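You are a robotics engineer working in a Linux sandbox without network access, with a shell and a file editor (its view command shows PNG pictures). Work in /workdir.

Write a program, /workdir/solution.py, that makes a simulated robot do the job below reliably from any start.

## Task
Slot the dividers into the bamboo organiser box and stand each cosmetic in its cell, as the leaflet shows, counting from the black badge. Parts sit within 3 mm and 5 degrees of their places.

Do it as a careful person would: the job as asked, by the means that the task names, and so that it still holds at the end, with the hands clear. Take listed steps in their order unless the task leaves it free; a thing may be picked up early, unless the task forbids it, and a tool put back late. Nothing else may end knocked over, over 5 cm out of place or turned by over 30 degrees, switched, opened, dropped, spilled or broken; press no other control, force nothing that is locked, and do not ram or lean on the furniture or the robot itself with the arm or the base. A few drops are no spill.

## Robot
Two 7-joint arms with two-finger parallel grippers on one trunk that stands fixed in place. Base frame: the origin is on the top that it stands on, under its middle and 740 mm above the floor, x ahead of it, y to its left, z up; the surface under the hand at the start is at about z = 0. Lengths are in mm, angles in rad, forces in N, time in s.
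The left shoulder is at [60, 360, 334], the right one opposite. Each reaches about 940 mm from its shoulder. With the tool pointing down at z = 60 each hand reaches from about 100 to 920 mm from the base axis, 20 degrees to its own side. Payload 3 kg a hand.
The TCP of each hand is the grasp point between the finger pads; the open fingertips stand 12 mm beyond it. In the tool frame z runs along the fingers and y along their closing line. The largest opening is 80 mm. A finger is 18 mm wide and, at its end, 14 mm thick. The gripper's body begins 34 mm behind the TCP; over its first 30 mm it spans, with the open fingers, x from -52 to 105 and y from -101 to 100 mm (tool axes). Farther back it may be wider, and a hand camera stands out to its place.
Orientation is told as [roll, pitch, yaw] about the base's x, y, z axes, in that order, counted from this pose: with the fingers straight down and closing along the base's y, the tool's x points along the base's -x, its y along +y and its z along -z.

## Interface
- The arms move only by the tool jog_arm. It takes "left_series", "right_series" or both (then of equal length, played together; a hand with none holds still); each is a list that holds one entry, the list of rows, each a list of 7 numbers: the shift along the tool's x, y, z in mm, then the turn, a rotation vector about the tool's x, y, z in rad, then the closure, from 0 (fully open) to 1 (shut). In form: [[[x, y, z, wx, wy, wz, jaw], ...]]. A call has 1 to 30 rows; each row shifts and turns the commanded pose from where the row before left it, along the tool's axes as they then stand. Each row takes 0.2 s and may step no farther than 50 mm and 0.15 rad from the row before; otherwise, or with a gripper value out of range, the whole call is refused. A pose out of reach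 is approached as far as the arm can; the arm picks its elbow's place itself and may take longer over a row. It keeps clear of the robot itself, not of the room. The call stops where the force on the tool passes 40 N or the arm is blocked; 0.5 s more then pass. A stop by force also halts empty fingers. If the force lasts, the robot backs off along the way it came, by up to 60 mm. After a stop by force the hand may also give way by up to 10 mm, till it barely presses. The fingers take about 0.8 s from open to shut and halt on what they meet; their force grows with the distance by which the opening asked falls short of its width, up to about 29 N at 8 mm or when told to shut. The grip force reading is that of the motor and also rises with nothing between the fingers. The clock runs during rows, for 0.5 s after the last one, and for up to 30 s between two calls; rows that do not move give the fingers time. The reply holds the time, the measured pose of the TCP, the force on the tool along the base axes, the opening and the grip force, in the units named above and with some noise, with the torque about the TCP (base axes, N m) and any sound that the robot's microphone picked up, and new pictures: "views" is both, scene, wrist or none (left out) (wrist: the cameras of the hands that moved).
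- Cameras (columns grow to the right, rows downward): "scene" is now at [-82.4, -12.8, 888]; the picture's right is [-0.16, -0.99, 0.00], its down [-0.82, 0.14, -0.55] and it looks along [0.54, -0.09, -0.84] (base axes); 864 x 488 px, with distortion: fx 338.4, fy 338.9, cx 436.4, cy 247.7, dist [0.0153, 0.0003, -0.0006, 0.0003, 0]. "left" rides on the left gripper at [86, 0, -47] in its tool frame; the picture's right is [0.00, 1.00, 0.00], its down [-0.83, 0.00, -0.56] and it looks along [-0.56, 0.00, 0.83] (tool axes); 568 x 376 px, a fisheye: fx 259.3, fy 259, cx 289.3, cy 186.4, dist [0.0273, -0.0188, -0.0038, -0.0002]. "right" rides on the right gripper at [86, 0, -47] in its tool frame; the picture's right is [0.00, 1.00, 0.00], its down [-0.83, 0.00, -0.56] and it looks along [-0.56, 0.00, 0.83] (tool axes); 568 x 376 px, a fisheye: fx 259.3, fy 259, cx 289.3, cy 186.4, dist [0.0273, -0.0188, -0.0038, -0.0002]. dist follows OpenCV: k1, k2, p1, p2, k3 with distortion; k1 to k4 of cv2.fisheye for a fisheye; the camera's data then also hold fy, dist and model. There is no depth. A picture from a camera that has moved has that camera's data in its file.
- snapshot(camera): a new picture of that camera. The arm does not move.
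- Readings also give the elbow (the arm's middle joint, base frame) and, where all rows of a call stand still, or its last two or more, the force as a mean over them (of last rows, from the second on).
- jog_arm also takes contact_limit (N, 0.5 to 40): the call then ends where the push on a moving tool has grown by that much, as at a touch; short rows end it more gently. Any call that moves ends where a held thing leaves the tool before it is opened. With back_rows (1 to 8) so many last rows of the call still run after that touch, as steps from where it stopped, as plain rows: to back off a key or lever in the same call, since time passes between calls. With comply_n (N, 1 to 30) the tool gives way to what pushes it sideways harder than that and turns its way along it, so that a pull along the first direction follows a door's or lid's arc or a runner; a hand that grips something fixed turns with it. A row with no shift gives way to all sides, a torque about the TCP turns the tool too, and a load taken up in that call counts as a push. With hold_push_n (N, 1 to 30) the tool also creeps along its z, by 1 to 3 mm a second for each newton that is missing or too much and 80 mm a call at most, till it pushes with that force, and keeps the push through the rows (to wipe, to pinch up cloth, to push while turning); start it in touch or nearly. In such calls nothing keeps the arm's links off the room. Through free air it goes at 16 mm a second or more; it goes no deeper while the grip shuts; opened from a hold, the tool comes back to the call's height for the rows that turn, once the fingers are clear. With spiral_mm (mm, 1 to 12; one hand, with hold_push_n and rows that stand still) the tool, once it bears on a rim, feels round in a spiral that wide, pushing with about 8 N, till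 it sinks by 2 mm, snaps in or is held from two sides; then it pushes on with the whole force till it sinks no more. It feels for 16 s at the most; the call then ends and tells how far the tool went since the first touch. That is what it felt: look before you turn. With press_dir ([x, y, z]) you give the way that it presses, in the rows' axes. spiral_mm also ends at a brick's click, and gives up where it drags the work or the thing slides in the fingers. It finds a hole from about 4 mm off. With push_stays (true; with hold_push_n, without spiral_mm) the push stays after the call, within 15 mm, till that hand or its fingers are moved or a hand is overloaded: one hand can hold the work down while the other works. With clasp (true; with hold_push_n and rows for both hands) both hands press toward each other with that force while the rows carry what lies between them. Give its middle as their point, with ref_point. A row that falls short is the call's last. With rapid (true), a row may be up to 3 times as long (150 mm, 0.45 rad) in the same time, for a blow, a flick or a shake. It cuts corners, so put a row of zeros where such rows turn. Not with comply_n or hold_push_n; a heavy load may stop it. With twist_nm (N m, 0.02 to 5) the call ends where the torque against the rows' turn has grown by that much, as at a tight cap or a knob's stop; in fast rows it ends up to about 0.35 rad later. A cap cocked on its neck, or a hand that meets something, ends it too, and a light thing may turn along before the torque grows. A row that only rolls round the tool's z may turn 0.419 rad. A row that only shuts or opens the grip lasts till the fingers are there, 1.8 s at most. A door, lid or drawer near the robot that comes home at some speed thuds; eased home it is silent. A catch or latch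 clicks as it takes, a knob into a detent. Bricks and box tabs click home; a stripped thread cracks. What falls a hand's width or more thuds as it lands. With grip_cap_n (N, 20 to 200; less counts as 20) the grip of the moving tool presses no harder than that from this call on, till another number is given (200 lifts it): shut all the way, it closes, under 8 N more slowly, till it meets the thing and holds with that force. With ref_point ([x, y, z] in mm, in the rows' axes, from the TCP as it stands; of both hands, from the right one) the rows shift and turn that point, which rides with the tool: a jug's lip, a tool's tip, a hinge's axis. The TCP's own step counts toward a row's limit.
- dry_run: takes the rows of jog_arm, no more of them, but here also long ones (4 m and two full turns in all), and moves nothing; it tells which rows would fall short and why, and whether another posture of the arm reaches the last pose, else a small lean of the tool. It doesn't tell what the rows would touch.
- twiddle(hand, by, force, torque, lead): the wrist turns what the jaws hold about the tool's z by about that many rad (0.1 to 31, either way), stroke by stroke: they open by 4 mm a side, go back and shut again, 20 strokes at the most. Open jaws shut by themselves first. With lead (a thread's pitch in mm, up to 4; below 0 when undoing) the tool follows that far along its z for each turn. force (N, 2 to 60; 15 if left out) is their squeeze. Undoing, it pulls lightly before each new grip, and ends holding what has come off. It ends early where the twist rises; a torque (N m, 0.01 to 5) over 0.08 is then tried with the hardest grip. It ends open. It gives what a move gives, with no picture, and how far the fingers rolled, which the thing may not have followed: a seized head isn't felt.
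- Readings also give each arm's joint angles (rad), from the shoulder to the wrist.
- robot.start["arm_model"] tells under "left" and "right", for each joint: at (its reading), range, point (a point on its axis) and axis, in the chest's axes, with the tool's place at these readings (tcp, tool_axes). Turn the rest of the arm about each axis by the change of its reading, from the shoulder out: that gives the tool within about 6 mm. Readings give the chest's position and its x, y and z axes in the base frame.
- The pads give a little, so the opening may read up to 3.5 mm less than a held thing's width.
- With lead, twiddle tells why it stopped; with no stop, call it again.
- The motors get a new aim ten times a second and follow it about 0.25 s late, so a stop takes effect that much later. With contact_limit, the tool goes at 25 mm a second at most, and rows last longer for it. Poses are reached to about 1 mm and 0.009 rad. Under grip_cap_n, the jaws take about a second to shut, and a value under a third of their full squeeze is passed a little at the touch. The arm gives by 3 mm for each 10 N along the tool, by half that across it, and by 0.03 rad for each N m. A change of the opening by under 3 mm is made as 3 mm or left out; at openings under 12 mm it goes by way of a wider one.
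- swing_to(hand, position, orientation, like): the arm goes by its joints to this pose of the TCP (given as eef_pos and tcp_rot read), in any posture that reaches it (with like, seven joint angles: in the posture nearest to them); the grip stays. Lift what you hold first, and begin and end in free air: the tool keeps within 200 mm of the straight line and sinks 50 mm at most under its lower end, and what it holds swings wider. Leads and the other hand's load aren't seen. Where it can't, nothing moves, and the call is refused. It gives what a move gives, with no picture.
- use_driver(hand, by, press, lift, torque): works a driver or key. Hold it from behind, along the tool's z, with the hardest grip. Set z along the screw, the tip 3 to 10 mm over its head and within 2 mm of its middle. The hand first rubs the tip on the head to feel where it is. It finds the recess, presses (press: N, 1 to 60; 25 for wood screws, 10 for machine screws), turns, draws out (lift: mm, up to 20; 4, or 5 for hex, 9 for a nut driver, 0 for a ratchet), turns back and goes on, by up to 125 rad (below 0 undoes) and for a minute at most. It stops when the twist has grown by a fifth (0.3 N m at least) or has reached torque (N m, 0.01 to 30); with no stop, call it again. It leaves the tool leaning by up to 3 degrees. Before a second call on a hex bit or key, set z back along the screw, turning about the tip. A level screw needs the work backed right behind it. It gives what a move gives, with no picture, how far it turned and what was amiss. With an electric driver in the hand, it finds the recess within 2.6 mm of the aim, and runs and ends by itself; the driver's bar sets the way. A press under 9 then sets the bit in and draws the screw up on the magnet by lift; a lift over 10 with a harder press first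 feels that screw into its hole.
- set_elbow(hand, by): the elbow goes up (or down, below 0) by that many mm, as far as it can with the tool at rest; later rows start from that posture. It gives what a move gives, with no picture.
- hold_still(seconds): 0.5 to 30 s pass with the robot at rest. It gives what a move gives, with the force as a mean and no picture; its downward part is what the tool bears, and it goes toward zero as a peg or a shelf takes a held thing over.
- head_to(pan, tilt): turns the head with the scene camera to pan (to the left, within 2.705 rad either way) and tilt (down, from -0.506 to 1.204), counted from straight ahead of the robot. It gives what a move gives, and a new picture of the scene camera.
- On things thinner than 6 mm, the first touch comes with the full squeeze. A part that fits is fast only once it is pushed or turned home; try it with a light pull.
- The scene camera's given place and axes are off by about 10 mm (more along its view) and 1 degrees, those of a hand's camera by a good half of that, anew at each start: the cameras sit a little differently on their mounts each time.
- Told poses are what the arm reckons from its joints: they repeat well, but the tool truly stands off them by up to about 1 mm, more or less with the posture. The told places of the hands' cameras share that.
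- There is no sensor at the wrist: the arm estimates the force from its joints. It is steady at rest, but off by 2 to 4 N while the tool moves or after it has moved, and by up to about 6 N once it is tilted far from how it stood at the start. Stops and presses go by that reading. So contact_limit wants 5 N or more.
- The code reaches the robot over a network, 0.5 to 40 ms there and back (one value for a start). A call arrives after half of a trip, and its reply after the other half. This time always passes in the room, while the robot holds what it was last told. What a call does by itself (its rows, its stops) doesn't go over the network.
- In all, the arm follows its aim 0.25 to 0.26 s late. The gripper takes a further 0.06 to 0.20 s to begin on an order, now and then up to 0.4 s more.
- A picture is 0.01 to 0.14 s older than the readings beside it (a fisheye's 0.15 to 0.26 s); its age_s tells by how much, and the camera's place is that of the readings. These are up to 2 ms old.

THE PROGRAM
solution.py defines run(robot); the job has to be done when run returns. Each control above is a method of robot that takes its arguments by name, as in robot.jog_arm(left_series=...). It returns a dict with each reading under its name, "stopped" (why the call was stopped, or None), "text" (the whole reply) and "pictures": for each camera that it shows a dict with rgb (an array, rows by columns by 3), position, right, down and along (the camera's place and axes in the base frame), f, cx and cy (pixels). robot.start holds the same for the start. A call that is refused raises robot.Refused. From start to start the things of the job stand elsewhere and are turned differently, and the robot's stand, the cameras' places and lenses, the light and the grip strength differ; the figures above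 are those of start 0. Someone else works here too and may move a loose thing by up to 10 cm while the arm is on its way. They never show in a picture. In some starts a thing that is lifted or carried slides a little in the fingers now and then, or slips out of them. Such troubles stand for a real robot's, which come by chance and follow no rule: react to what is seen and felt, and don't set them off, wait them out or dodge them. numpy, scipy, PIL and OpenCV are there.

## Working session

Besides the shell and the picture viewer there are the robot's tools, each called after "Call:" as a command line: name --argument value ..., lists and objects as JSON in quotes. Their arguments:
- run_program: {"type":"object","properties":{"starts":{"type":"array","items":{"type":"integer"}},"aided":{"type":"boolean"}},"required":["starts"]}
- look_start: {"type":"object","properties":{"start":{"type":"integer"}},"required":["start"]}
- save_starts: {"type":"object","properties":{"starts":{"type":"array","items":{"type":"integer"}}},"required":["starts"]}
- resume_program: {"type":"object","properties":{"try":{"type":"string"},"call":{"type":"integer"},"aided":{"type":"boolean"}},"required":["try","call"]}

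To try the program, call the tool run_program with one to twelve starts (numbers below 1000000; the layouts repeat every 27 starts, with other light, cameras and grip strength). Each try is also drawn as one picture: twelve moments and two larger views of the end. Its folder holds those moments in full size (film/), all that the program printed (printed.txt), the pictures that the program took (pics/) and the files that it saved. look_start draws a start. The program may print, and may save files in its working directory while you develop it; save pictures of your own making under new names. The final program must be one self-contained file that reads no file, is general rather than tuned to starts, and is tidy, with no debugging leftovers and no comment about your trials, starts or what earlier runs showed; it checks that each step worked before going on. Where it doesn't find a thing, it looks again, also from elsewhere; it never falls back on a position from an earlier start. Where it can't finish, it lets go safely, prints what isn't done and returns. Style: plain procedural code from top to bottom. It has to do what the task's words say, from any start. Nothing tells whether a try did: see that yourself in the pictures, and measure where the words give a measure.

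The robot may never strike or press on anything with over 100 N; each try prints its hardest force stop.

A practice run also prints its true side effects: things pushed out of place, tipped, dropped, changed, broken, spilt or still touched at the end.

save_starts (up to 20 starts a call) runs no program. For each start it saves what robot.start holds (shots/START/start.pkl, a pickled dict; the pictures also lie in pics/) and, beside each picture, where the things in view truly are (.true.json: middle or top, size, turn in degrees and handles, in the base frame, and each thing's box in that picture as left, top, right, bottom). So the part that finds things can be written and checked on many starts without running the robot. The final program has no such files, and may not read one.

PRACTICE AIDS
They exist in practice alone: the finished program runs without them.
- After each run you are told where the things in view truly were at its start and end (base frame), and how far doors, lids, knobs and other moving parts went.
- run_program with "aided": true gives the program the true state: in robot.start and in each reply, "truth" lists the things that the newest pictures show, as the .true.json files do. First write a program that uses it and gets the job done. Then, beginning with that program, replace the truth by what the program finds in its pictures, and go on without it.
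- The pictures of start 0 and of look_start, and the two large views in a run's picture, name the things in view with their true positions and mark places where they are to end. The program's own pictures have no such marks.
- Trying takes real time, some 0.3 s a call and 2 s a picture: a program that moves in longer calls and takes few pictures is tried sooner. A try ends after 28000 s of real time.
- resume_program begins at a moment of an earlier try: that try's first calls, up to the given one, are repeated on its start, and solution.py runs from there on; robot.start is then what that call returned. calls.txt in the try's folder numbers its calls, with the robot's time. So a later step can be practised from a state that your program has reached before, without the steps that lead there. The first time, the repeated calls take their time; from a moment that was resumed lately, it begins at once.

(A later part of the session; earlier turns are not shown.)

View /workdir/dev/m.png

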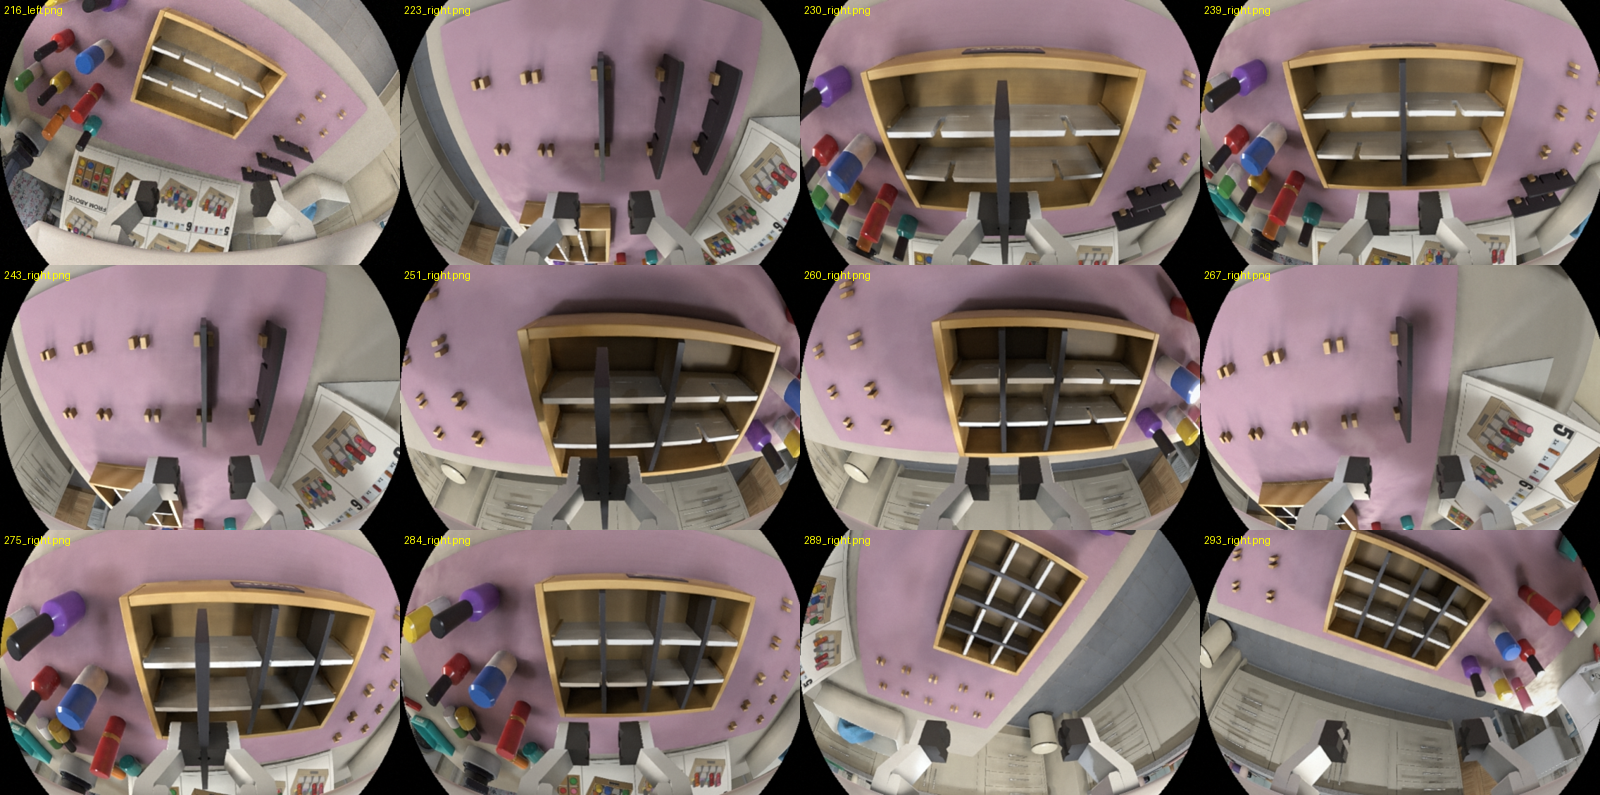

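```bash
cd /workdir && wc -l src/*.py && cat src/g_handle.py
```

```text
  239 src/a_model.py
  220 src/b_vision.py
  185 src/c_search.py
  240 src/d_motion.py
  206 src/e_setup.py
  130 src/f_watch.py
  288 src/g_handle.py
  135 src/h_rescue.py
  121 src/y_run.py
   76 src/z_dev.py
 1840 total
# ---------------------------------------------------------------- picking up and putting down

def new_grip(held, width, cost, lean=0.0):
    """A way to hold a part. `held` is the tool's pose in the part's frame once the fingers are shut.
    `frame` is that pose before, which differs where the fingers right a leaning divider."""
    return SimpleNamespace(held=held, frame=pose(turn=(lean, 0, 0)) @ held, width=width,
                           span=width + 36 * np.sin(abs(lean)), cost=cost, gap=None, room=None)


def top_grips(part, aside=(), leans=()):
    if part.kind in DIVIDERS:
        return [new_grip(tool_pose((x, 0, 15 if lean else 11), yaw), part.neck, abs(x) / 10 + 6 * abs(lean), lean)
                for x, lean, yaw in itertools.product((0, *aside), (0, *leans), (0, np.pi))]
    return [new_grip(tool_pose(UP * (max(part.height - 11, 55) - part.height / 2), yaw), part.neck, 0)
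            for yaw in np.arange(24) * np.pi / 12]


def swept_hand(gap):
    """The space that the hand needs to come in along its fingers."""
    return hand_blocks(gap) - [(0, 0, 70), (0, 0, 0)]


def is_workable(job, tool, gap):
    """Whether the hand leans moderately and keeps off the floor at this pose."""
    return lean_of(tool) < MOST_LEAN and lowest(tool, hand_blocks(gap)) > floor_at(job, tool[:3, 3]) + 0.4


def rank_grips(job, part, frame, grips, extras=(22, 12, 7)):
    """Gives each grip its opening and its room. Lists those that are free, the best first.
    The order is shuffled a little after failed tries, so that no grip is tried over and over."""
    points, free = obstacles(job, part), []
    for grip in grips:
        tool = frame @ grip.frame
        grip.cost += job.dice.uniform(0, 2 * max(part.tries - 2, 0))
        for extra in extras:
            grip.gap = min(grip.span + extra, 80)
            grip.room = room(points, tool, swept_hand(grip.gap), 8) if is_workable(job, tool, grip.gap) else None
            if grip.room is not None and grip.room > min(extra / 4, 4):
                free.append(grip)
                break
    return sorted(free, key=grip_cost)


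def grip_cost(grip):
    return grip.cost - min(grip.room, (grip.gap - grip.span) / 2)


def choose_grip(job, part, grips):
    """A hand and a free grip within its reach, or None."""
    grips = rank_grips(job, part, part.pose, grips)
    for arm in arms_for(job, part.pose[:3, 3]):
        easy = easy_yaw(arm, part.pose[:3, 3])
        park(job, partner(job, arm))
        grips.sort(key=lambda grip: grip_cost(grip) + abs(to_numbers(arm, part.pose @ grip.frame)[6] - easy))
        for grip in grips[:12]:
            if can_reach(job, arm, backed(part.pose @ grip.frame, 80), part.pose @ grip.frame):
                return arm, grip
    return None


def close_on(job, arm, part, grip):
    """Hovers before a part, corrects the aim from a picture, goes in and grips it."""
    giver = partner(job, arm)
    travel(job, arm, backed(part.pose @ grip.frame, 80), gap=grip.gap)
    view = snap(job, arm)
    check_surroundings(job, view)
    if giver.load:
        frame, match = fit(job, [view], part, part.pose, (3, 1, 3, 0.02, 0.1, 0.02), axes=giver.aim[:3, :3])
        giver.grip = between(giver.hand.pose, frame)
    else:
        frame, match = max((fit(job, [view], part, part.pose, (3, 3, *ON_TABLE[2:5], 0.05), reaches)
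                            for reaches in ((3, 2, 2), (10, 6, 4, 2, 2))), key=lambda found: found[1])
    if match + min(likeness(job, [view], part, frame) or 1, 0.2) < 0.7:
        raise RuntimeError(f"the {name_of(part)} is not where it was")
    part.pose, part.placed = frame, False
    tool = frame @ grip.frame
    move(job, arm, backed(tool, 8), tool, step=5, touch=12)
    offset = between(arm.hand.pose, tool)[:3, 3]
    if offset[2] > 4:
        if not on_mat(job, tool[:3, 3], -20):
            job.fixtures += [new_obstacle("clutter", (-10, y - 6, 12), (10, y + 6, 30), 4, arm.hand.pose)
                             for y in (-grip.gap / 2 - 6, grip.gap / 2 + 6)]
        raise RuntimeError(f"the hand met something on its way to the {name_of(part)}")
    jammed = move(job, arm, gap=0, touch=25)
    if jammed or not max(grip.width - 5, 2) < arm.opening < grip.width + 3:
        move(job, arm, gap=grip.gap, touch=25)
        raise RuntimeError(f"the fingers missed the {name_of(part)}")
    arm.load, arm.held_opening = part, arm.opening
    arm.grip = pose(offset * (1, 0, 1)) @ np.linalg.inv(grip.held)


def pick_up(job, arm, part, grip):
    close_on(job, arm, part, grip)
    move(job, arm, raised(arm.aim, max(job.level + 55 - foot_of(part, part.pose), 25)), step=12)


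def let_go(job, arm, rise=75):
    arm.load = None
    move(job, arm, gap=min(arm.held_opening + 11, 80))
    move(job, arm, backed(arm.aim, 25), backed(arm.aim, rise), step=12)


def has_slid(job, arm, view):
    """Whether the hand's own picture shows its load elsewhere than where it was gripped."""
    part, tool = arm.load, arm.hand.pose
    frame, match = fit(job, [view], part, part.pose, SLIDING, (6, 4, 3, 2, 2), tool[:3, :3])
    return match < 0.52 or abs((frame - part.pose)[:3, 3] @ tool[:3, 2]) > (3.4 if part.kind in DIVIDERS else 2.3)


def side_views(job, arm):
    """Shows the load to the other hand's camera, turned to either side so that the gripper's body
    hides neither end. Gives these views, placed as they stand to the load at the end."""
    helper, place = partner(job, arm), arm.aim[:3, 3]
    ahead, aside, _ = place - (helper.rest[:3, 3] + helper.shoulder) / 2
    pitch = -0.5 if arm.load.kind in DIVIDERS else -0.7
    for bearing in np.arctan2(aside, ahead) + np.array([0, 0.35, -0.35]):
        pairs = [[tool_pose(place, bearing + side * turn) for turn in turns]
                 for side in (-1, 1) for turns in ((1.1, 2.05), (2.05, 1.1))]
        pairs.sort(key=lambda pair: abs(to_numbers(arm, pair[0])[6] - to_numbers(arm, arm.aim)[6]))
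        first, second = next((pair for pair in pairs if can_reach(job, arm, *pair)), (arm.aim, arm.aim))
        travel(job, arm, first)
        for distance in (290, 360):
            for view in look(job, arm.load.pose[:3, 3], bearing, pitch, distance, [helper]):
                views, standpoint = [view], between(arm.hand.pose, view.pose)
                if frames := route(job, arm, second):
                    move(job, arm, *frames)
                    views.append(snap(job, helper))
                view.pose = arm.hand.pose @ standpoint
                park(job, helper)
                return views
    return []


def fit_grip(job, arm, side, own, change):
    """Fits the load, starting from a slide and swivel between the pads. Gives the evidence for
    the result, in points of the outline and with a leaning toward small changes, and the pose."""
    part, tool = arm.load, arm.hand.pose
    evidence = 0.0
    for views, spread, reaches in ((side or own, SWIVELLING, (10, 8, 6, 4, 3, 2, 2)), (own, SETTLING, (4, 3, 2, 2))):
        start = tool @ pose(change[:3, 3] * (1, 0, 1), turn_of(change) * (0, 1, 0)) @ arm.grip
        frame, match = max((fit(job, views, part, start, spread, steps, tool[:3, :3])
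                            for steps in (reaches[-3:], reaches)), key=lambda found: found[1])
        evidence += (match - 0.4) * sum(len(outline(job, view, part, frame)[0]) for view in views)
        change = between(tool, frame) @ np.linalg.inv(arm.grip)
    return evidence - 10 * np.linalg.norm(turn_of(change)) - np.linalg.norm(change[:3, 3]) / 5, frame


def measure_grip(job, arm):
    """Finds with both hand cameras how far the load has slid and swivelled in the fingers.
    Tells whether the pictures show that clearly."""
    part = arm.load
    move(job, arm, raised(arm.aim, max(job.level + 105 - foot_of(part, part.pose), 0)), step=12)
    side, own = side_views(job, arm), [snap(job, arm)]
    check_loads(job)
    shifts = range(-45, 46, 15) if part.kind in DIVIDERS else [0]
    evidence, frame = surest(fit_grip(job, arm, side, own, pose(turn=(0, swivel, 0)) @ pose((shift, 0, slide)))
                             for shift in shifts for swivel in np.arange(-4, 5) * 0.18 for slide in (0, 11))
    if evidence > 15:
        part.pose, arm.grip = frame, between(arm.hand.pose, frame)
    return evidence > 15


def carrying(arm, frame):
    """The tool pose that brings the held part to the given pose."""
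    return frame @ np.linalg.inv(arm.grip)


def best_turn(job, arm, seat, turns):
    """Of the turns about the vertical that suit a seat, the one that leaves the hand most room."""
    points, blocks = obstacles(job, arm.load), swept_hand(arm.held_opening + 11)

    def cost(turn):
        tool = carrying(arm, shifted(seat, np.r_[0, 0, 0, UP * turn]))
        twist = to_numbers(arm, tool)[6] - to_numbers(arm, arm.aim)[6]
        return abs(twist) + (5 - room(points, tool, blocks, 5)) ** 2 / 2

    for turn in sorted(turns, key=cost):
        if can_reach(job, arm, carrying(arm, shifted(seat, np.r_[0, 0, 0, UP * turn]))):
            return between(seat, shifted(seat, np.r_[0, 0, 0, UP * turn]))
    raise RuntimeError(f"the place of the {name_of(arm.load)} is out of reach")


def hover_over(job, arm, seat):
    points, tool = obstacles(job, arm.load), carrying(arm, seat)
    if lean_of(tool) > MOST_LEAN:
        raise RuntimeError(f"the {name_of(arm.load)} hangs askew in the fingers")
    height = next((h for h in range(20, 160, 5) if is_free(job, arm, points, raised(tool, h), 12)), 160)
    travel(job, arm, raised(tool, height))


def line_up(job, arm, goal, measured):
    """Brings the held part over its place in the box, checking both in a picture."""
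    part = arm.load
    for _ in range(5):
        hover_over(job, arm, job.box.pose @ goal)
        view = snap(job, arm)
        check_loads(job)
        if not measured and has_slid(job, arm, view):
            measured = measure_grip(job, arm) or part.tries > 2
            if not measured:
                raise RuntimeError(f"the {name_of(part)} has shifted in the fingers")
        elif not track_box(job, [view]):
            move(job, arm, raised(arm.aim, 130))
            find_box_again(job, [snap(job, arm)])
        elif np.linalg.norm(between(job.box.pose @ goal, part.pose)[:2, 3]) < 5:
            return job.box.pose @ goal
    raise RuntimeError(f"the {name_of(part)} could not be lined up")


def lower(job, arm, seat):
    """Lowers the held part until it bears, and tells whether that is on its seat."""
    if not move(job, arm, carrying(arm, raised(seat, 6)), step=3, touch=10):
        move(job, arm, carrying(arm, raised(seat, -5)), step=1, touch=8)
    return arm.load.pose[2, 3] - seat[2, 3] < (8 if arm.load.kind in DIVIDERS else 12)


def lead_in(job, arm, seat):
    """Dips one end of a divider into the box, brings it to the wall and then levels the divider."""
    end = np.sign(arm.grip[0, 0])
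    corner = np.array([end * arm.load.half, 0, -18])
    steps = [seat @ pose(corner + (end * along, 0, height), (0, end * dip, 0)) @ pose(-corner)
             for along, height, dip in ((-2, 40, 0.07), (-2, 33, 0.07), (0.7, 32, 0.07), (0.5, 31, 0), (0, 26, 0))]
    return not move(job, arm, *(carrying(arm, step) for step in steps), step=2.5, turn=0.02, touch=10)


def put_in(job, arm):
    """Puts the held part into its place in the box and checks that it sits there."""
    part = arm.load
    turns = np.arange(48) * np.pi / 24
    if part.kind in DIVIDERS:
        slots = [pose((x, y, -BOX_DEPTH / 2), UP * yaw) for x, y, yaw in DIVIDERS[part.kind][4]]
        filled = [other.goal for other in job.parts if other.placed]
        part.goal = next(slot for slot in slots if not any(np.allclose(slot, goal) for goal in filled))
        turns = (0, np.pi)
    goal = part.goal @ best_turn(job, arm, job.box.pose @ part.goal, turns)
    for repeated in (False, True, True):
        seat = line_up(job, arm, goal, repeated)
        if room(obstacles(job, part), carrying(arm, seat), hand_blocks(arm.held_opening)) < 0:
            raise RuntimeError(f"the fingers have no room at the place of the {name_of(part)}")
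        move(job, arm, carrying(arm, raised(seat, part.pose[2, 3] - seat[2, 3])), step=5)
        if (part.kind not in DIVIDERS or lead_in(job, arm, seat)) and lower(job, arm, seat):
            let_go(job, arm)
            view = snap(job, arm)
            part.placed = track_box(job, [view]) and confirm(job, [view], part)
            if not part.placed:
                inspect(job, [part])
            if not part.placed:
                raise RuntimeError(f"the {name_of(part)} does not sit in its place")
            return
        move(job, arm, raised(arm.aim, 50), step=8)
        measure_grip(job, arm)
    raise RuntimeError(f"the {name_of(part)} does not go in")


def free_spot(job, part, away_from=None):
    """A point on the mat with much room round it, near the part."""
    grid = out_of(job.mat, block_points((*(70 - job.mat_half), 0), (*(job.mat_half - 70), 0), 10))
    points = obstacles(job, part)
    low = points[:, 2] < job.level + 15
    to_low, to_high = (KDTree(points[group, :2]).query(grid[:, :2])[0] for group in (low, ~low))
    space = np.minimum(to_high, 1.2 * to_low)
    if away_from is not None:
        space = np.minimum(space, np.linalg.norm((grid - away_from)[:, :2], axis=1) - 85)
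    way = np.linalg.norm(grid - part.pose[:3, 3], axis=1)
    return grid[np.argmax(np.minimum(space, part.half + 55) - 0.03 * way)]


def set_down(job, arm, attitude, away_from=None):
    """Puts the held part on a free spot of the mat, standing or lying as the given pose suggests,
    or else as it hangs in the fingers."""
    part = arm.load
    park(job, partner(job, arm))
    spot = free_spot(job, part, away_from)
    for measured in (False, True):
        seat = at_rest(job, part, pose(spot, turn_of(attitude)))
        if not is_workable(job, raised(carrying(arm, seat), 4), arm.held_opening):
            seat = tool_pose(spot, 0) @ arm.grip
            seat = raised(seat, job.level - foot_of(part, seat))
        seat = seat @ best_turn(job, arm, seat, np.arange(24) * np.pi / 12)
        hover_over(job, arm, seat)
        if measured or not has_slid(job, arm, snap(job, arm)):
            break
        measure_grip(job, arm)
    lower(job, arm, seat)
    let_go(job, arm)
    part.pose = at_rest(job, part, part.pose)
```

```bash
cd /workdir && cat src/y_run.py && cat src/e_setup.py
```

```text
# ---------------------------------------------------------------- the job

def prepare(job):
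    find_workplace(job)
    job.box.pose[2, 3] = np.mean([calibrate(job, arm) for arm in job.arms])
    job.level = job.mat[2, 3] = job.box.pose[2, 3] - BOX_HEIGHT
    find_badge(job)
    cosmetics = [part for part in job.parts if part.kind in PROFILES]
    for part, cell in zip(cosmetics, read_leaflet(job)):
        part.goal = pose((*cell, part.height / 2 - BOX_DEPTH))
    survey(job)
    add_holders(job)


def deal_with(job, part):
    """Puts a part into the box, or does the next thing that is needed for that."""
    if part.pose is None:
        raise RuntimeError(f"the {name_of(part)} is not in sight")
    for arm in job.arms:
        if arm.twisted:
            park(job, arm)
    if not is_upright(part):
        views = close_views(job, part.pose[:3, 3], yaw_of(part.pose) + 0.4, 170)
        confidence, frame = best_fit(job, views, part, [part.pose] if views else [])
        if confidence < LIKELY:
            lose(part)
            raise RuntimeError(f"the {name_of(part)} is not where it was")
        part.pose = frame
    choice = choose_grip(job, part, top_grips(part))
    if not choice and part.kind in DIVIDERS and tilt_of(part.pose) < 0.95:
        choice = choose_grip(job, part, top_grips(part, (-40, 40), (-0.75, -0.5, -0.25, 0.25, 0.5, 0.75)))
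    if choice:
        arm, grip = choice
        pick_up(job, arm, part, grip)
        put_in(job, arm)
    else:
        stand_up(job, part)


def free_hand(job, arm, urgency):
    """Draws a hand back from whatever it is at and puts down what it holds: on a free spot, or
    at the greatest urgency straight below. With urgency, a folded arm is also stretched a little."""
    if not arm.parked and not is_free(job, arm, skin_of(others(job, arm.hand, arm.load)), arm.aim, 40):
        start = pose(3 * urgency ** 2 * unit((arm.aim[:3, 3] - arm.shoulder) * (1, 1, 0))) @ arm.aim
        move(job, arm, raised(start, 60) if arm.load else backed(start, 80), step=12)
    if arm.load and urgency < 3:
        set_down(job, arm, POINT_DOWN @ arm.grip)
    elif arm.load:
        move(job, arm, raised(arm.aim, job.level - 10 - foot_of(arm.load, arm.load.pose)), step=3, touch=8)
        let_go(job, arm)
    if arm.aim[2, 3] < job.level + 150:
        move(job, arm, raised(arm.aim, job.level + 160 - arm.aim[2, 3]))


def free_hands(job):
    for arm in sorted(job.arms, key=lambda arm: bool(arm.load)):
        for urgency in range(4):
            if attempt(job, free_hand, arm, urgency):
                break


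def attempt(job, action, *arguments):
    """Runs an action and tells whether it went through."""
    try:
        action(job, *arguments)
        return True
    except (RuntimeError, job.robot.Refused) as trouble:
        print(f"Setback: {trouble}.")
        return False


def recover(job):
    for _ in range(3):
        free_hands(job)
        if not any(arm.load for arm in job.arms) and attempt(job, survey):
            return
    raise RuntimeError("the work cannot go on")


def turn_in_line(job, part):
    """Within a step: first what has fallen into the box, then what stands, the nearest first."""
    if part.pose is None:
        return STEPS.index(part.kind), part.tries + 2, np.inf
    delay = -3 if over_box(job, part.pose[:3, 3], 20) else 2 * (not is_upright(part))
    return STEPS.index(part.kind), part.tries + delay, np.linalg.norm((part.pose - job.box.pose)[:3, 3])


def fill_in(job, parts):
    """Puts these parts in, in the leaflet's order, until a look from all sides finds no fault."""
    for _ in range(4):
        while waiting := [part for part in parts if not part.placed and part.tries < MOST_TRIES]:
            part = min(waiting, key=lambda candidate: turn_in_line(job, candidate))
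            part.tries += 1 if part.pose is not None else 3
            if not attempt(job, deal_with, part):
                recover(job)
        placed = [part for part in parts if part.placed]
        if not attempt(job, inspect, placed):
            recover(job)
        elif all(part.placed for part in placed):
            return


def assemble(job):
    for kinds in (STEPS[:1], STEPS[1:2], STEPS[2:]):
        fill_in(job, [part for part in job.parts if part.kind in kinds])


def run(robot):
    parts = [new_divider(kind) for kind, (*_, slots) in DIVIDERS.items() for _ in slots]
    parts += [new_cosmetic(kind, colour) for kind, colour in KIT]
    job = SimpleNamespace(
        robot=robot, arms=[new_arm(robot.start, "left", 1), new_arm(robot.start, "right", -1)],
        box=new_box(), parts=parts, fixtures=[], level=5.0, mat=None, mat_half=None, first_views=[],
        dice=np.random.default_rng(0))
    if attempt(job, prepare):
        attempt(job, assemble)
    free_hands(job)
    for arm in job.arms:
        attempt(job, park, arm)
    missing = [name_of(part) for part in parts if not part.placed]
    print(f"Not in place: {', '.join(missing)}." if missing else "All parts are in place.")
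# ---------------------------------------------------------------- the mat, the box and the leaflet

def table_grid(height, step):
    return lattice(np.arange(0, 1000, step), np.arange(-750, 750, step), [height])[:, :, 0]


def spot_mat(job, views):
    """Finds the mat. Its frame has x along its length and y toward the robot."""
    grid = table_grid(job.level, 4)
    mask = ndimage.binary_opening(label_share(views, grid, LABELS["mat"]) > 0.4, iterations=2)
    patches, count = ndimage.label(ndimage.binary_dilation(mask, iterations=3))
    if not count:
        return False
    largest = mask & (patches == np.bincount(patches[mask]).argmax())
    middle, size, angle = cv2.minAreaRect(grid[largest][:, :2].astype(np.float32))
    if min(size) < 200:
        return False
    yaw = (np.radians(angle) + (size[0] < size[1]) * np.pi / 2) % np.pi
    job.mat, job.mat_half = pose((*middle, job.level), (0, 0, yaw)), np.sort(size)[::-1] / 2
    return True


def spot_box(job, views):
    """The rough pose of the box: a bamboo-coloured frame with no bamboo round it."""
    step = 3
    grid = table_grid(job.level + BOX_HEIGHT, step)
    bamboo = count = 0
    for view in views:
        colours, valid = colours_at(view, grid), labels_at(view, grid)[1]
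        warmth = (colours[..., 1] - colours[..., 2]) / (np.abs(colours).mean(-1) + 0.05)
        bamboo, count = bamboo + valid * np.clip((warmth - 0.08) / 0.12, 0, 1), count + valid
    bamboo = bamboo / np.maximum(count, 1)
    window = lattice(*[np.arange(-120, 121, step)] * 2, [0])[:, :, 0]
    best, frame = 0.4, None
    for yaw in np.arange(0, np.pi, 0.05):
        beyond = (np.abs(into(pose(turn=(0, 0, yaw)), window)[..., :2]) - BOX_OUTER).max(-1)
        wall, outside = (beyond > -9) & (beyond <= 0), (beyond > 0) & (beyond < 10)
        score = cv2.filter2D(bamboo, -1, wall / wall.sum() - outside / outside.sum()) * on_mat(job, grid, 40)
        if score.max() > best:
            best, frame = score.max(), pose(grid.reshape(-1, 3)[score.argmax()], (0, 0, yaw))
    return frame


def find_workplace(job):
    """Finds the mat and the box with the head camera, or else with the hand cameras."""
    for arm in job.arms:
        park(job, arm)
    for pan, tilt in ((None, None), (0, 1.0), (0.5, 0.95), (-0.5, 0.95)):
        reply = job.robot.snapshot(camera="scene") if pan is None else job.robot.head_to(pan=pan, tilt=tilt)
        views = [new_view(reply["pictures"]["scene"], new_camera())]
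        job.box.pose = spot_box(job, views) if spot_mat(job, views) else None
        if job.box.pose is not None:
            return
    views = [view for y in (-250, 0, 250) for x in (420, 580)
             for view in look(job, np.array([x, y, job.level]), 0, 0.25, 420)]
    job.box.pose = spot_box(job, views) if views and spot_mat(job, views) else None
    if job.box.pose is None:
        raise RuntimeError("the box was not found")


def calibrate(job, arm):
    """Learns how the hand's camera sits from views all round the box."""
    box = job.box
    for attempt in range(3):
        easy = easy_yaw(arm, box.pose[:3, 3]) + 0.2 * attempt
        views = look(job, box.pose[:3, 3], easy - 1.6, 0.3, 240 + 40 * attempt, [arm])
        rough = spot_box(job, views) if views else None
        if rough is None:
            find_workplace(job)
            continue
        box.pose = rough
        for turn, pitch, distance, roll, aside in ((-1.4, 0, 150, 0, 0), (-0.7, 0, 190, 0.3, -70),
                                                   (0, 0.5, 190, -0.3, 70), (0.3, 0.1, 190, 0, 110),
                                                   (0.8, 0.1, 190, 0, -110), (1.6, 0, 150, 0, 0)):
            views += look(job, rough[:3, 3], easy + turn, pitch, distance, [arm], roll, aside)
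        fit_mount(job, views, arm.camera)
        if len(views) >= 4 and all(fit(job, [view], box, box.pose, FIXED, [2])[1] > 0.7 for view in views):
            return box.pose[2, 3]
        arm.camera.mount, box.pose = np.eye(4), rough
    raise RuntimeError(f"the {arm.name} camera could not be calibrated")


def find_badge(job):
    """Turns the box's frame so that the badge is on its -y wall."""
    box = job.box
    for pitch, turn in ((-0.2, 0), (-0.35, 0.4), (-0.1, -0.4), (0, 0)):
        contrast = {}
        for side in (-1, 1):
            wall = out_of(box.pose, lattice(np.arange(-50, 51, 2), [side * BOX_OUTER[1]], [-23, -20, -17])[:, 0])
            middle, flanks = np.abs(np.arange(-50, 51, 2)) < 20, np.abs(np.arange(-50, 51, 2)) > 28
            for view in look(job, wall.mean((0, 1)), yaw_of(box.pose) - side * np.pi / 2 + turn, pitch, 210):
                colours = colours_at(view, wall).mean(1)
                warmth, visible = colours[:, 1] - colours[:, 2], in_sight(job, view, wall[:, 1], box)
                if min((visible & middle).sum(), (visible & flanks).sum()) > 4:
                    contrast[side] = 1 - np.median(warmth[visible & middle]) / max(
                        np.median(warmth[visible & flanks]), 0.02)
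        marked = [side for side in (-1, 1) if contrast.get(side, 0.45) > contrast.get(-side, 0.45) + 0.3]
        if marked:
            box.pose = box.pose @ pose(turn=(0, 0, np.pi * (marked[0] > 0)))
            return
    raise RuntimeError("the badge was not found")


def match_cells(colours):
    """Gives each cosmetic its cell from the plan's colours by cell, radius (mm) and angle, or None."""
    middle, ring, floor = (np.median(zone, axis=(1, 2)) for zone in
                           (colours[:, :6], colours[:, 10:13], colours[:, 18:21, 4::8]))
    contrast = np.linalg.norm(np.log((middle + 0.05) / (floor + 0.05)), axis=1)
    capped = np.ptp(middle, axis=1) < 0.5 * np.ptp(ring, axis=1)
    hue, saturation = hue_and_saturation(np.where(capped[:, None], ring, middle)[None])
    costs = np.vstack([np.abs(hue - np.mean(HUES[colour][:2])) + 30 * np.abs(saturation - np.mean(HUES[colour][2:]))
                       + 50 * (capped != (kind == "varnish")) + 200 * np.maximum(0.3 - contrast, 0)
                       for kind, colour in KIT])
    rows, cells = optimize.linear_sum_assignment(costs)
    if costs[rows, cells].max() > 40 or np.delete(contrast, cells).max() > contrast[cells].min():
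        return None
    return [CELLS[cell] for cell in cells]


def read_plan(view, sheet):
    """Looks near the given plane for the drawing of the box from above, which has the badge's
    wall at the bottom. Gives the cell of each cosmetic and the drawing's corners, or None."""
    step = 0.6
    grid = out_of(sheet, lattice(np.arange(-450, 450, step), np.arange(330, -60, -step), [0])[:, :, 0])
    grid = grid.transpose(1, 0, 2)
    image, valid = np.maximum(colours_at(view, grid), 0), labels_at(view, grid)[1]
    saturation = hue_and_saturation(cv2.GaussianBlur(image, (0, 0), 1))[1]
    target = np.float32([(-1, 1), (1, 1), (1, -1), (-1, -1)]) * np.float32(BOX_OUTER)
    angles = np.arange(32) * np.pi / 16
    discs = np.array(CELLS)[:, None, None] + np.arange(21)[:, None, None] * np.c_[np.cos(angles), np.sin(angles)]
    for least in (0.28, 0.34, 0.22, 0.4, 0.46):
        ink = cv2.morphologyEx(np.uint8((saturation > least) & valid), cv2.MORPH_CLOSE, np.ones((5, 5)))
        ink = cv2.morphologyEx(ink, cv2.MORPH_OPEN, np.ones((5, 5)))
        for contour in cv2.findContours(ink, cv2.RETR_LIST, cv2.CHAIN_APPROX_NONE)[0]:
            corners = quadrilateral(contour[:, 0]) if 2000 < cv2.contourArea(contour) * step ** 2 < 16000 else None
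            if corners is None:
                continue
            warp = cv2.getPerspectiveTransform(target, corners)
            pixels = cv2.perspectiveTransform(discs.reshape(len(CELLS), -1, 2), warp).astype(np.float32)
            plan = match_cells(cv2.remap(image, pixels, None, cv2.INTER_LINEAR).reshape(*discs.shape[:3], 3))
            if plan:
                return plan, out_of(sheet, np.c_[corners * (step, -step) + (-450, 330), np.zeros(4)])
    return None


def quadrilateral(contour):
    """The corners of a contour with four straight sides, clockwise from the top left, or None."""
    rough = contour[[np.argmax(contour @ way) for way in ((-1, -1), (1, -1), (1, 1), (-1, 1))]]
    lines, straight = [], 0
    for start, end in zip(rough, np.roll(rough, -1, axis=0)):
        near = contour[np.abs((contour - start) @ (unit(end - start)[::-1] * (1, -1))) < 4]
        along_x, along_y, x, y = cv2.fitLine(near.astype(np.float32), cv2.DIST_L1, 0, 0.01, 0.01).ravel()
        lines.append((along_y, -along_x, along_x * y - along_y * x))
        straight += len(near)
    corners = np.cross(np.roll(lines, 1, axis=0), lines)
    if straight < 0.75 * len(contour) or np.abs(corners[:, 2]).min() < 0.8:
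        return None
    return (corners[:, :2] / corners[:, 2:]).astype(np.float32)


def crossing(eyes, points):
    """The point nearest to the rays from the eyes through the points."""
    across = [np.eye(3) - np.outer(ray, ray) for ray in unit(np.array(points) - eyes)]
    return np.linalg.solve(sum(across), sum(matrix @ eye for matrix, eye in zip(across, eyes)))


def read_leaflet(job):
    """Looks along the mat's edges for the leaflet and reads its plan, until two views agree."""
    for side, share in itertools.product((1, -1), (0.4, 0, -0.4, 0.75, -0.75)):
        edge = job.mat @ pose((0, side * (job.mat_half[1] + 30), 0), (0, 0, np.pi * (side < 0)))
        sheet, facing = edge @ pose(turn=(1.03, 0, 0)), yaw_of(edge) + np.pi / 2
        first = look(job, out_of(sheet, (share * job.mat_half[0], 90, 0)), facing, -0.45, 280)
        seen = read_plan(first[0], sheet) if first else None
        if not seen:
            continue
        readings = []
        for turn in (-0.3, 0.3, 0, -0.15, 0.15):
            for view in look(job, seen[1].mean(0), facing + turn, -0.45, 200):
                plan, corners = read_plan(view, sheet) or (None, None)
                readings.append((plan, view.pose[:3, 3], corners))
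                _, eyes, outlines = zip(*[reading for reading in readings if reading[0] == plan])
                if plan and len(eyes) == 2:
                    add_leaflet(job, np.array([crossing(np.array(eyes), pair) for pair in zip(*outlines)]))
                    return plan
    raise RuntimeError("the leaflet could not be read")


def add_leaflet(job, corners):
    """Makes an obstacle of the sheet that has its plan at these corners."""
    along = (corners[1] + corners[2] - corners[0] - corners[3]) * (1, 1, 0)
    slope = np.arcsin(unit(corners[0] + corners[1] - corners[2] - corners[3])[2])
    frame = pose(corners.mean(0), (0, 0, np.arctan2(along[1], along[0]))) @ pose(turn=(slope, 0, 0))
    job.fixtures.append(new_obstacle("leaflet", (-380, -75, -4), (70, 255, 8), 12, frame))


def overview(job, turn=0.0):
    """Pictures of the whole mat from over both of its long edges."""
    views = []
    for share, side in ((0.25, -1), (0.7, -1), (0.7, 1), (0.25, 1), (-0.2, 1), (-0.65, 1), (-0.65, -1), (-0.2, -1)):
        target = out_of(job.mat, (share * job.mat_half[0], 20 * side, 20))
        views += look(job, target, yaw_of(job.mat) - side * np.pi / 2 + turn, -0.1, 290)
    if not views:
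        raise RuntimeError("no hand camera gets a view of the mat")
    return views
```

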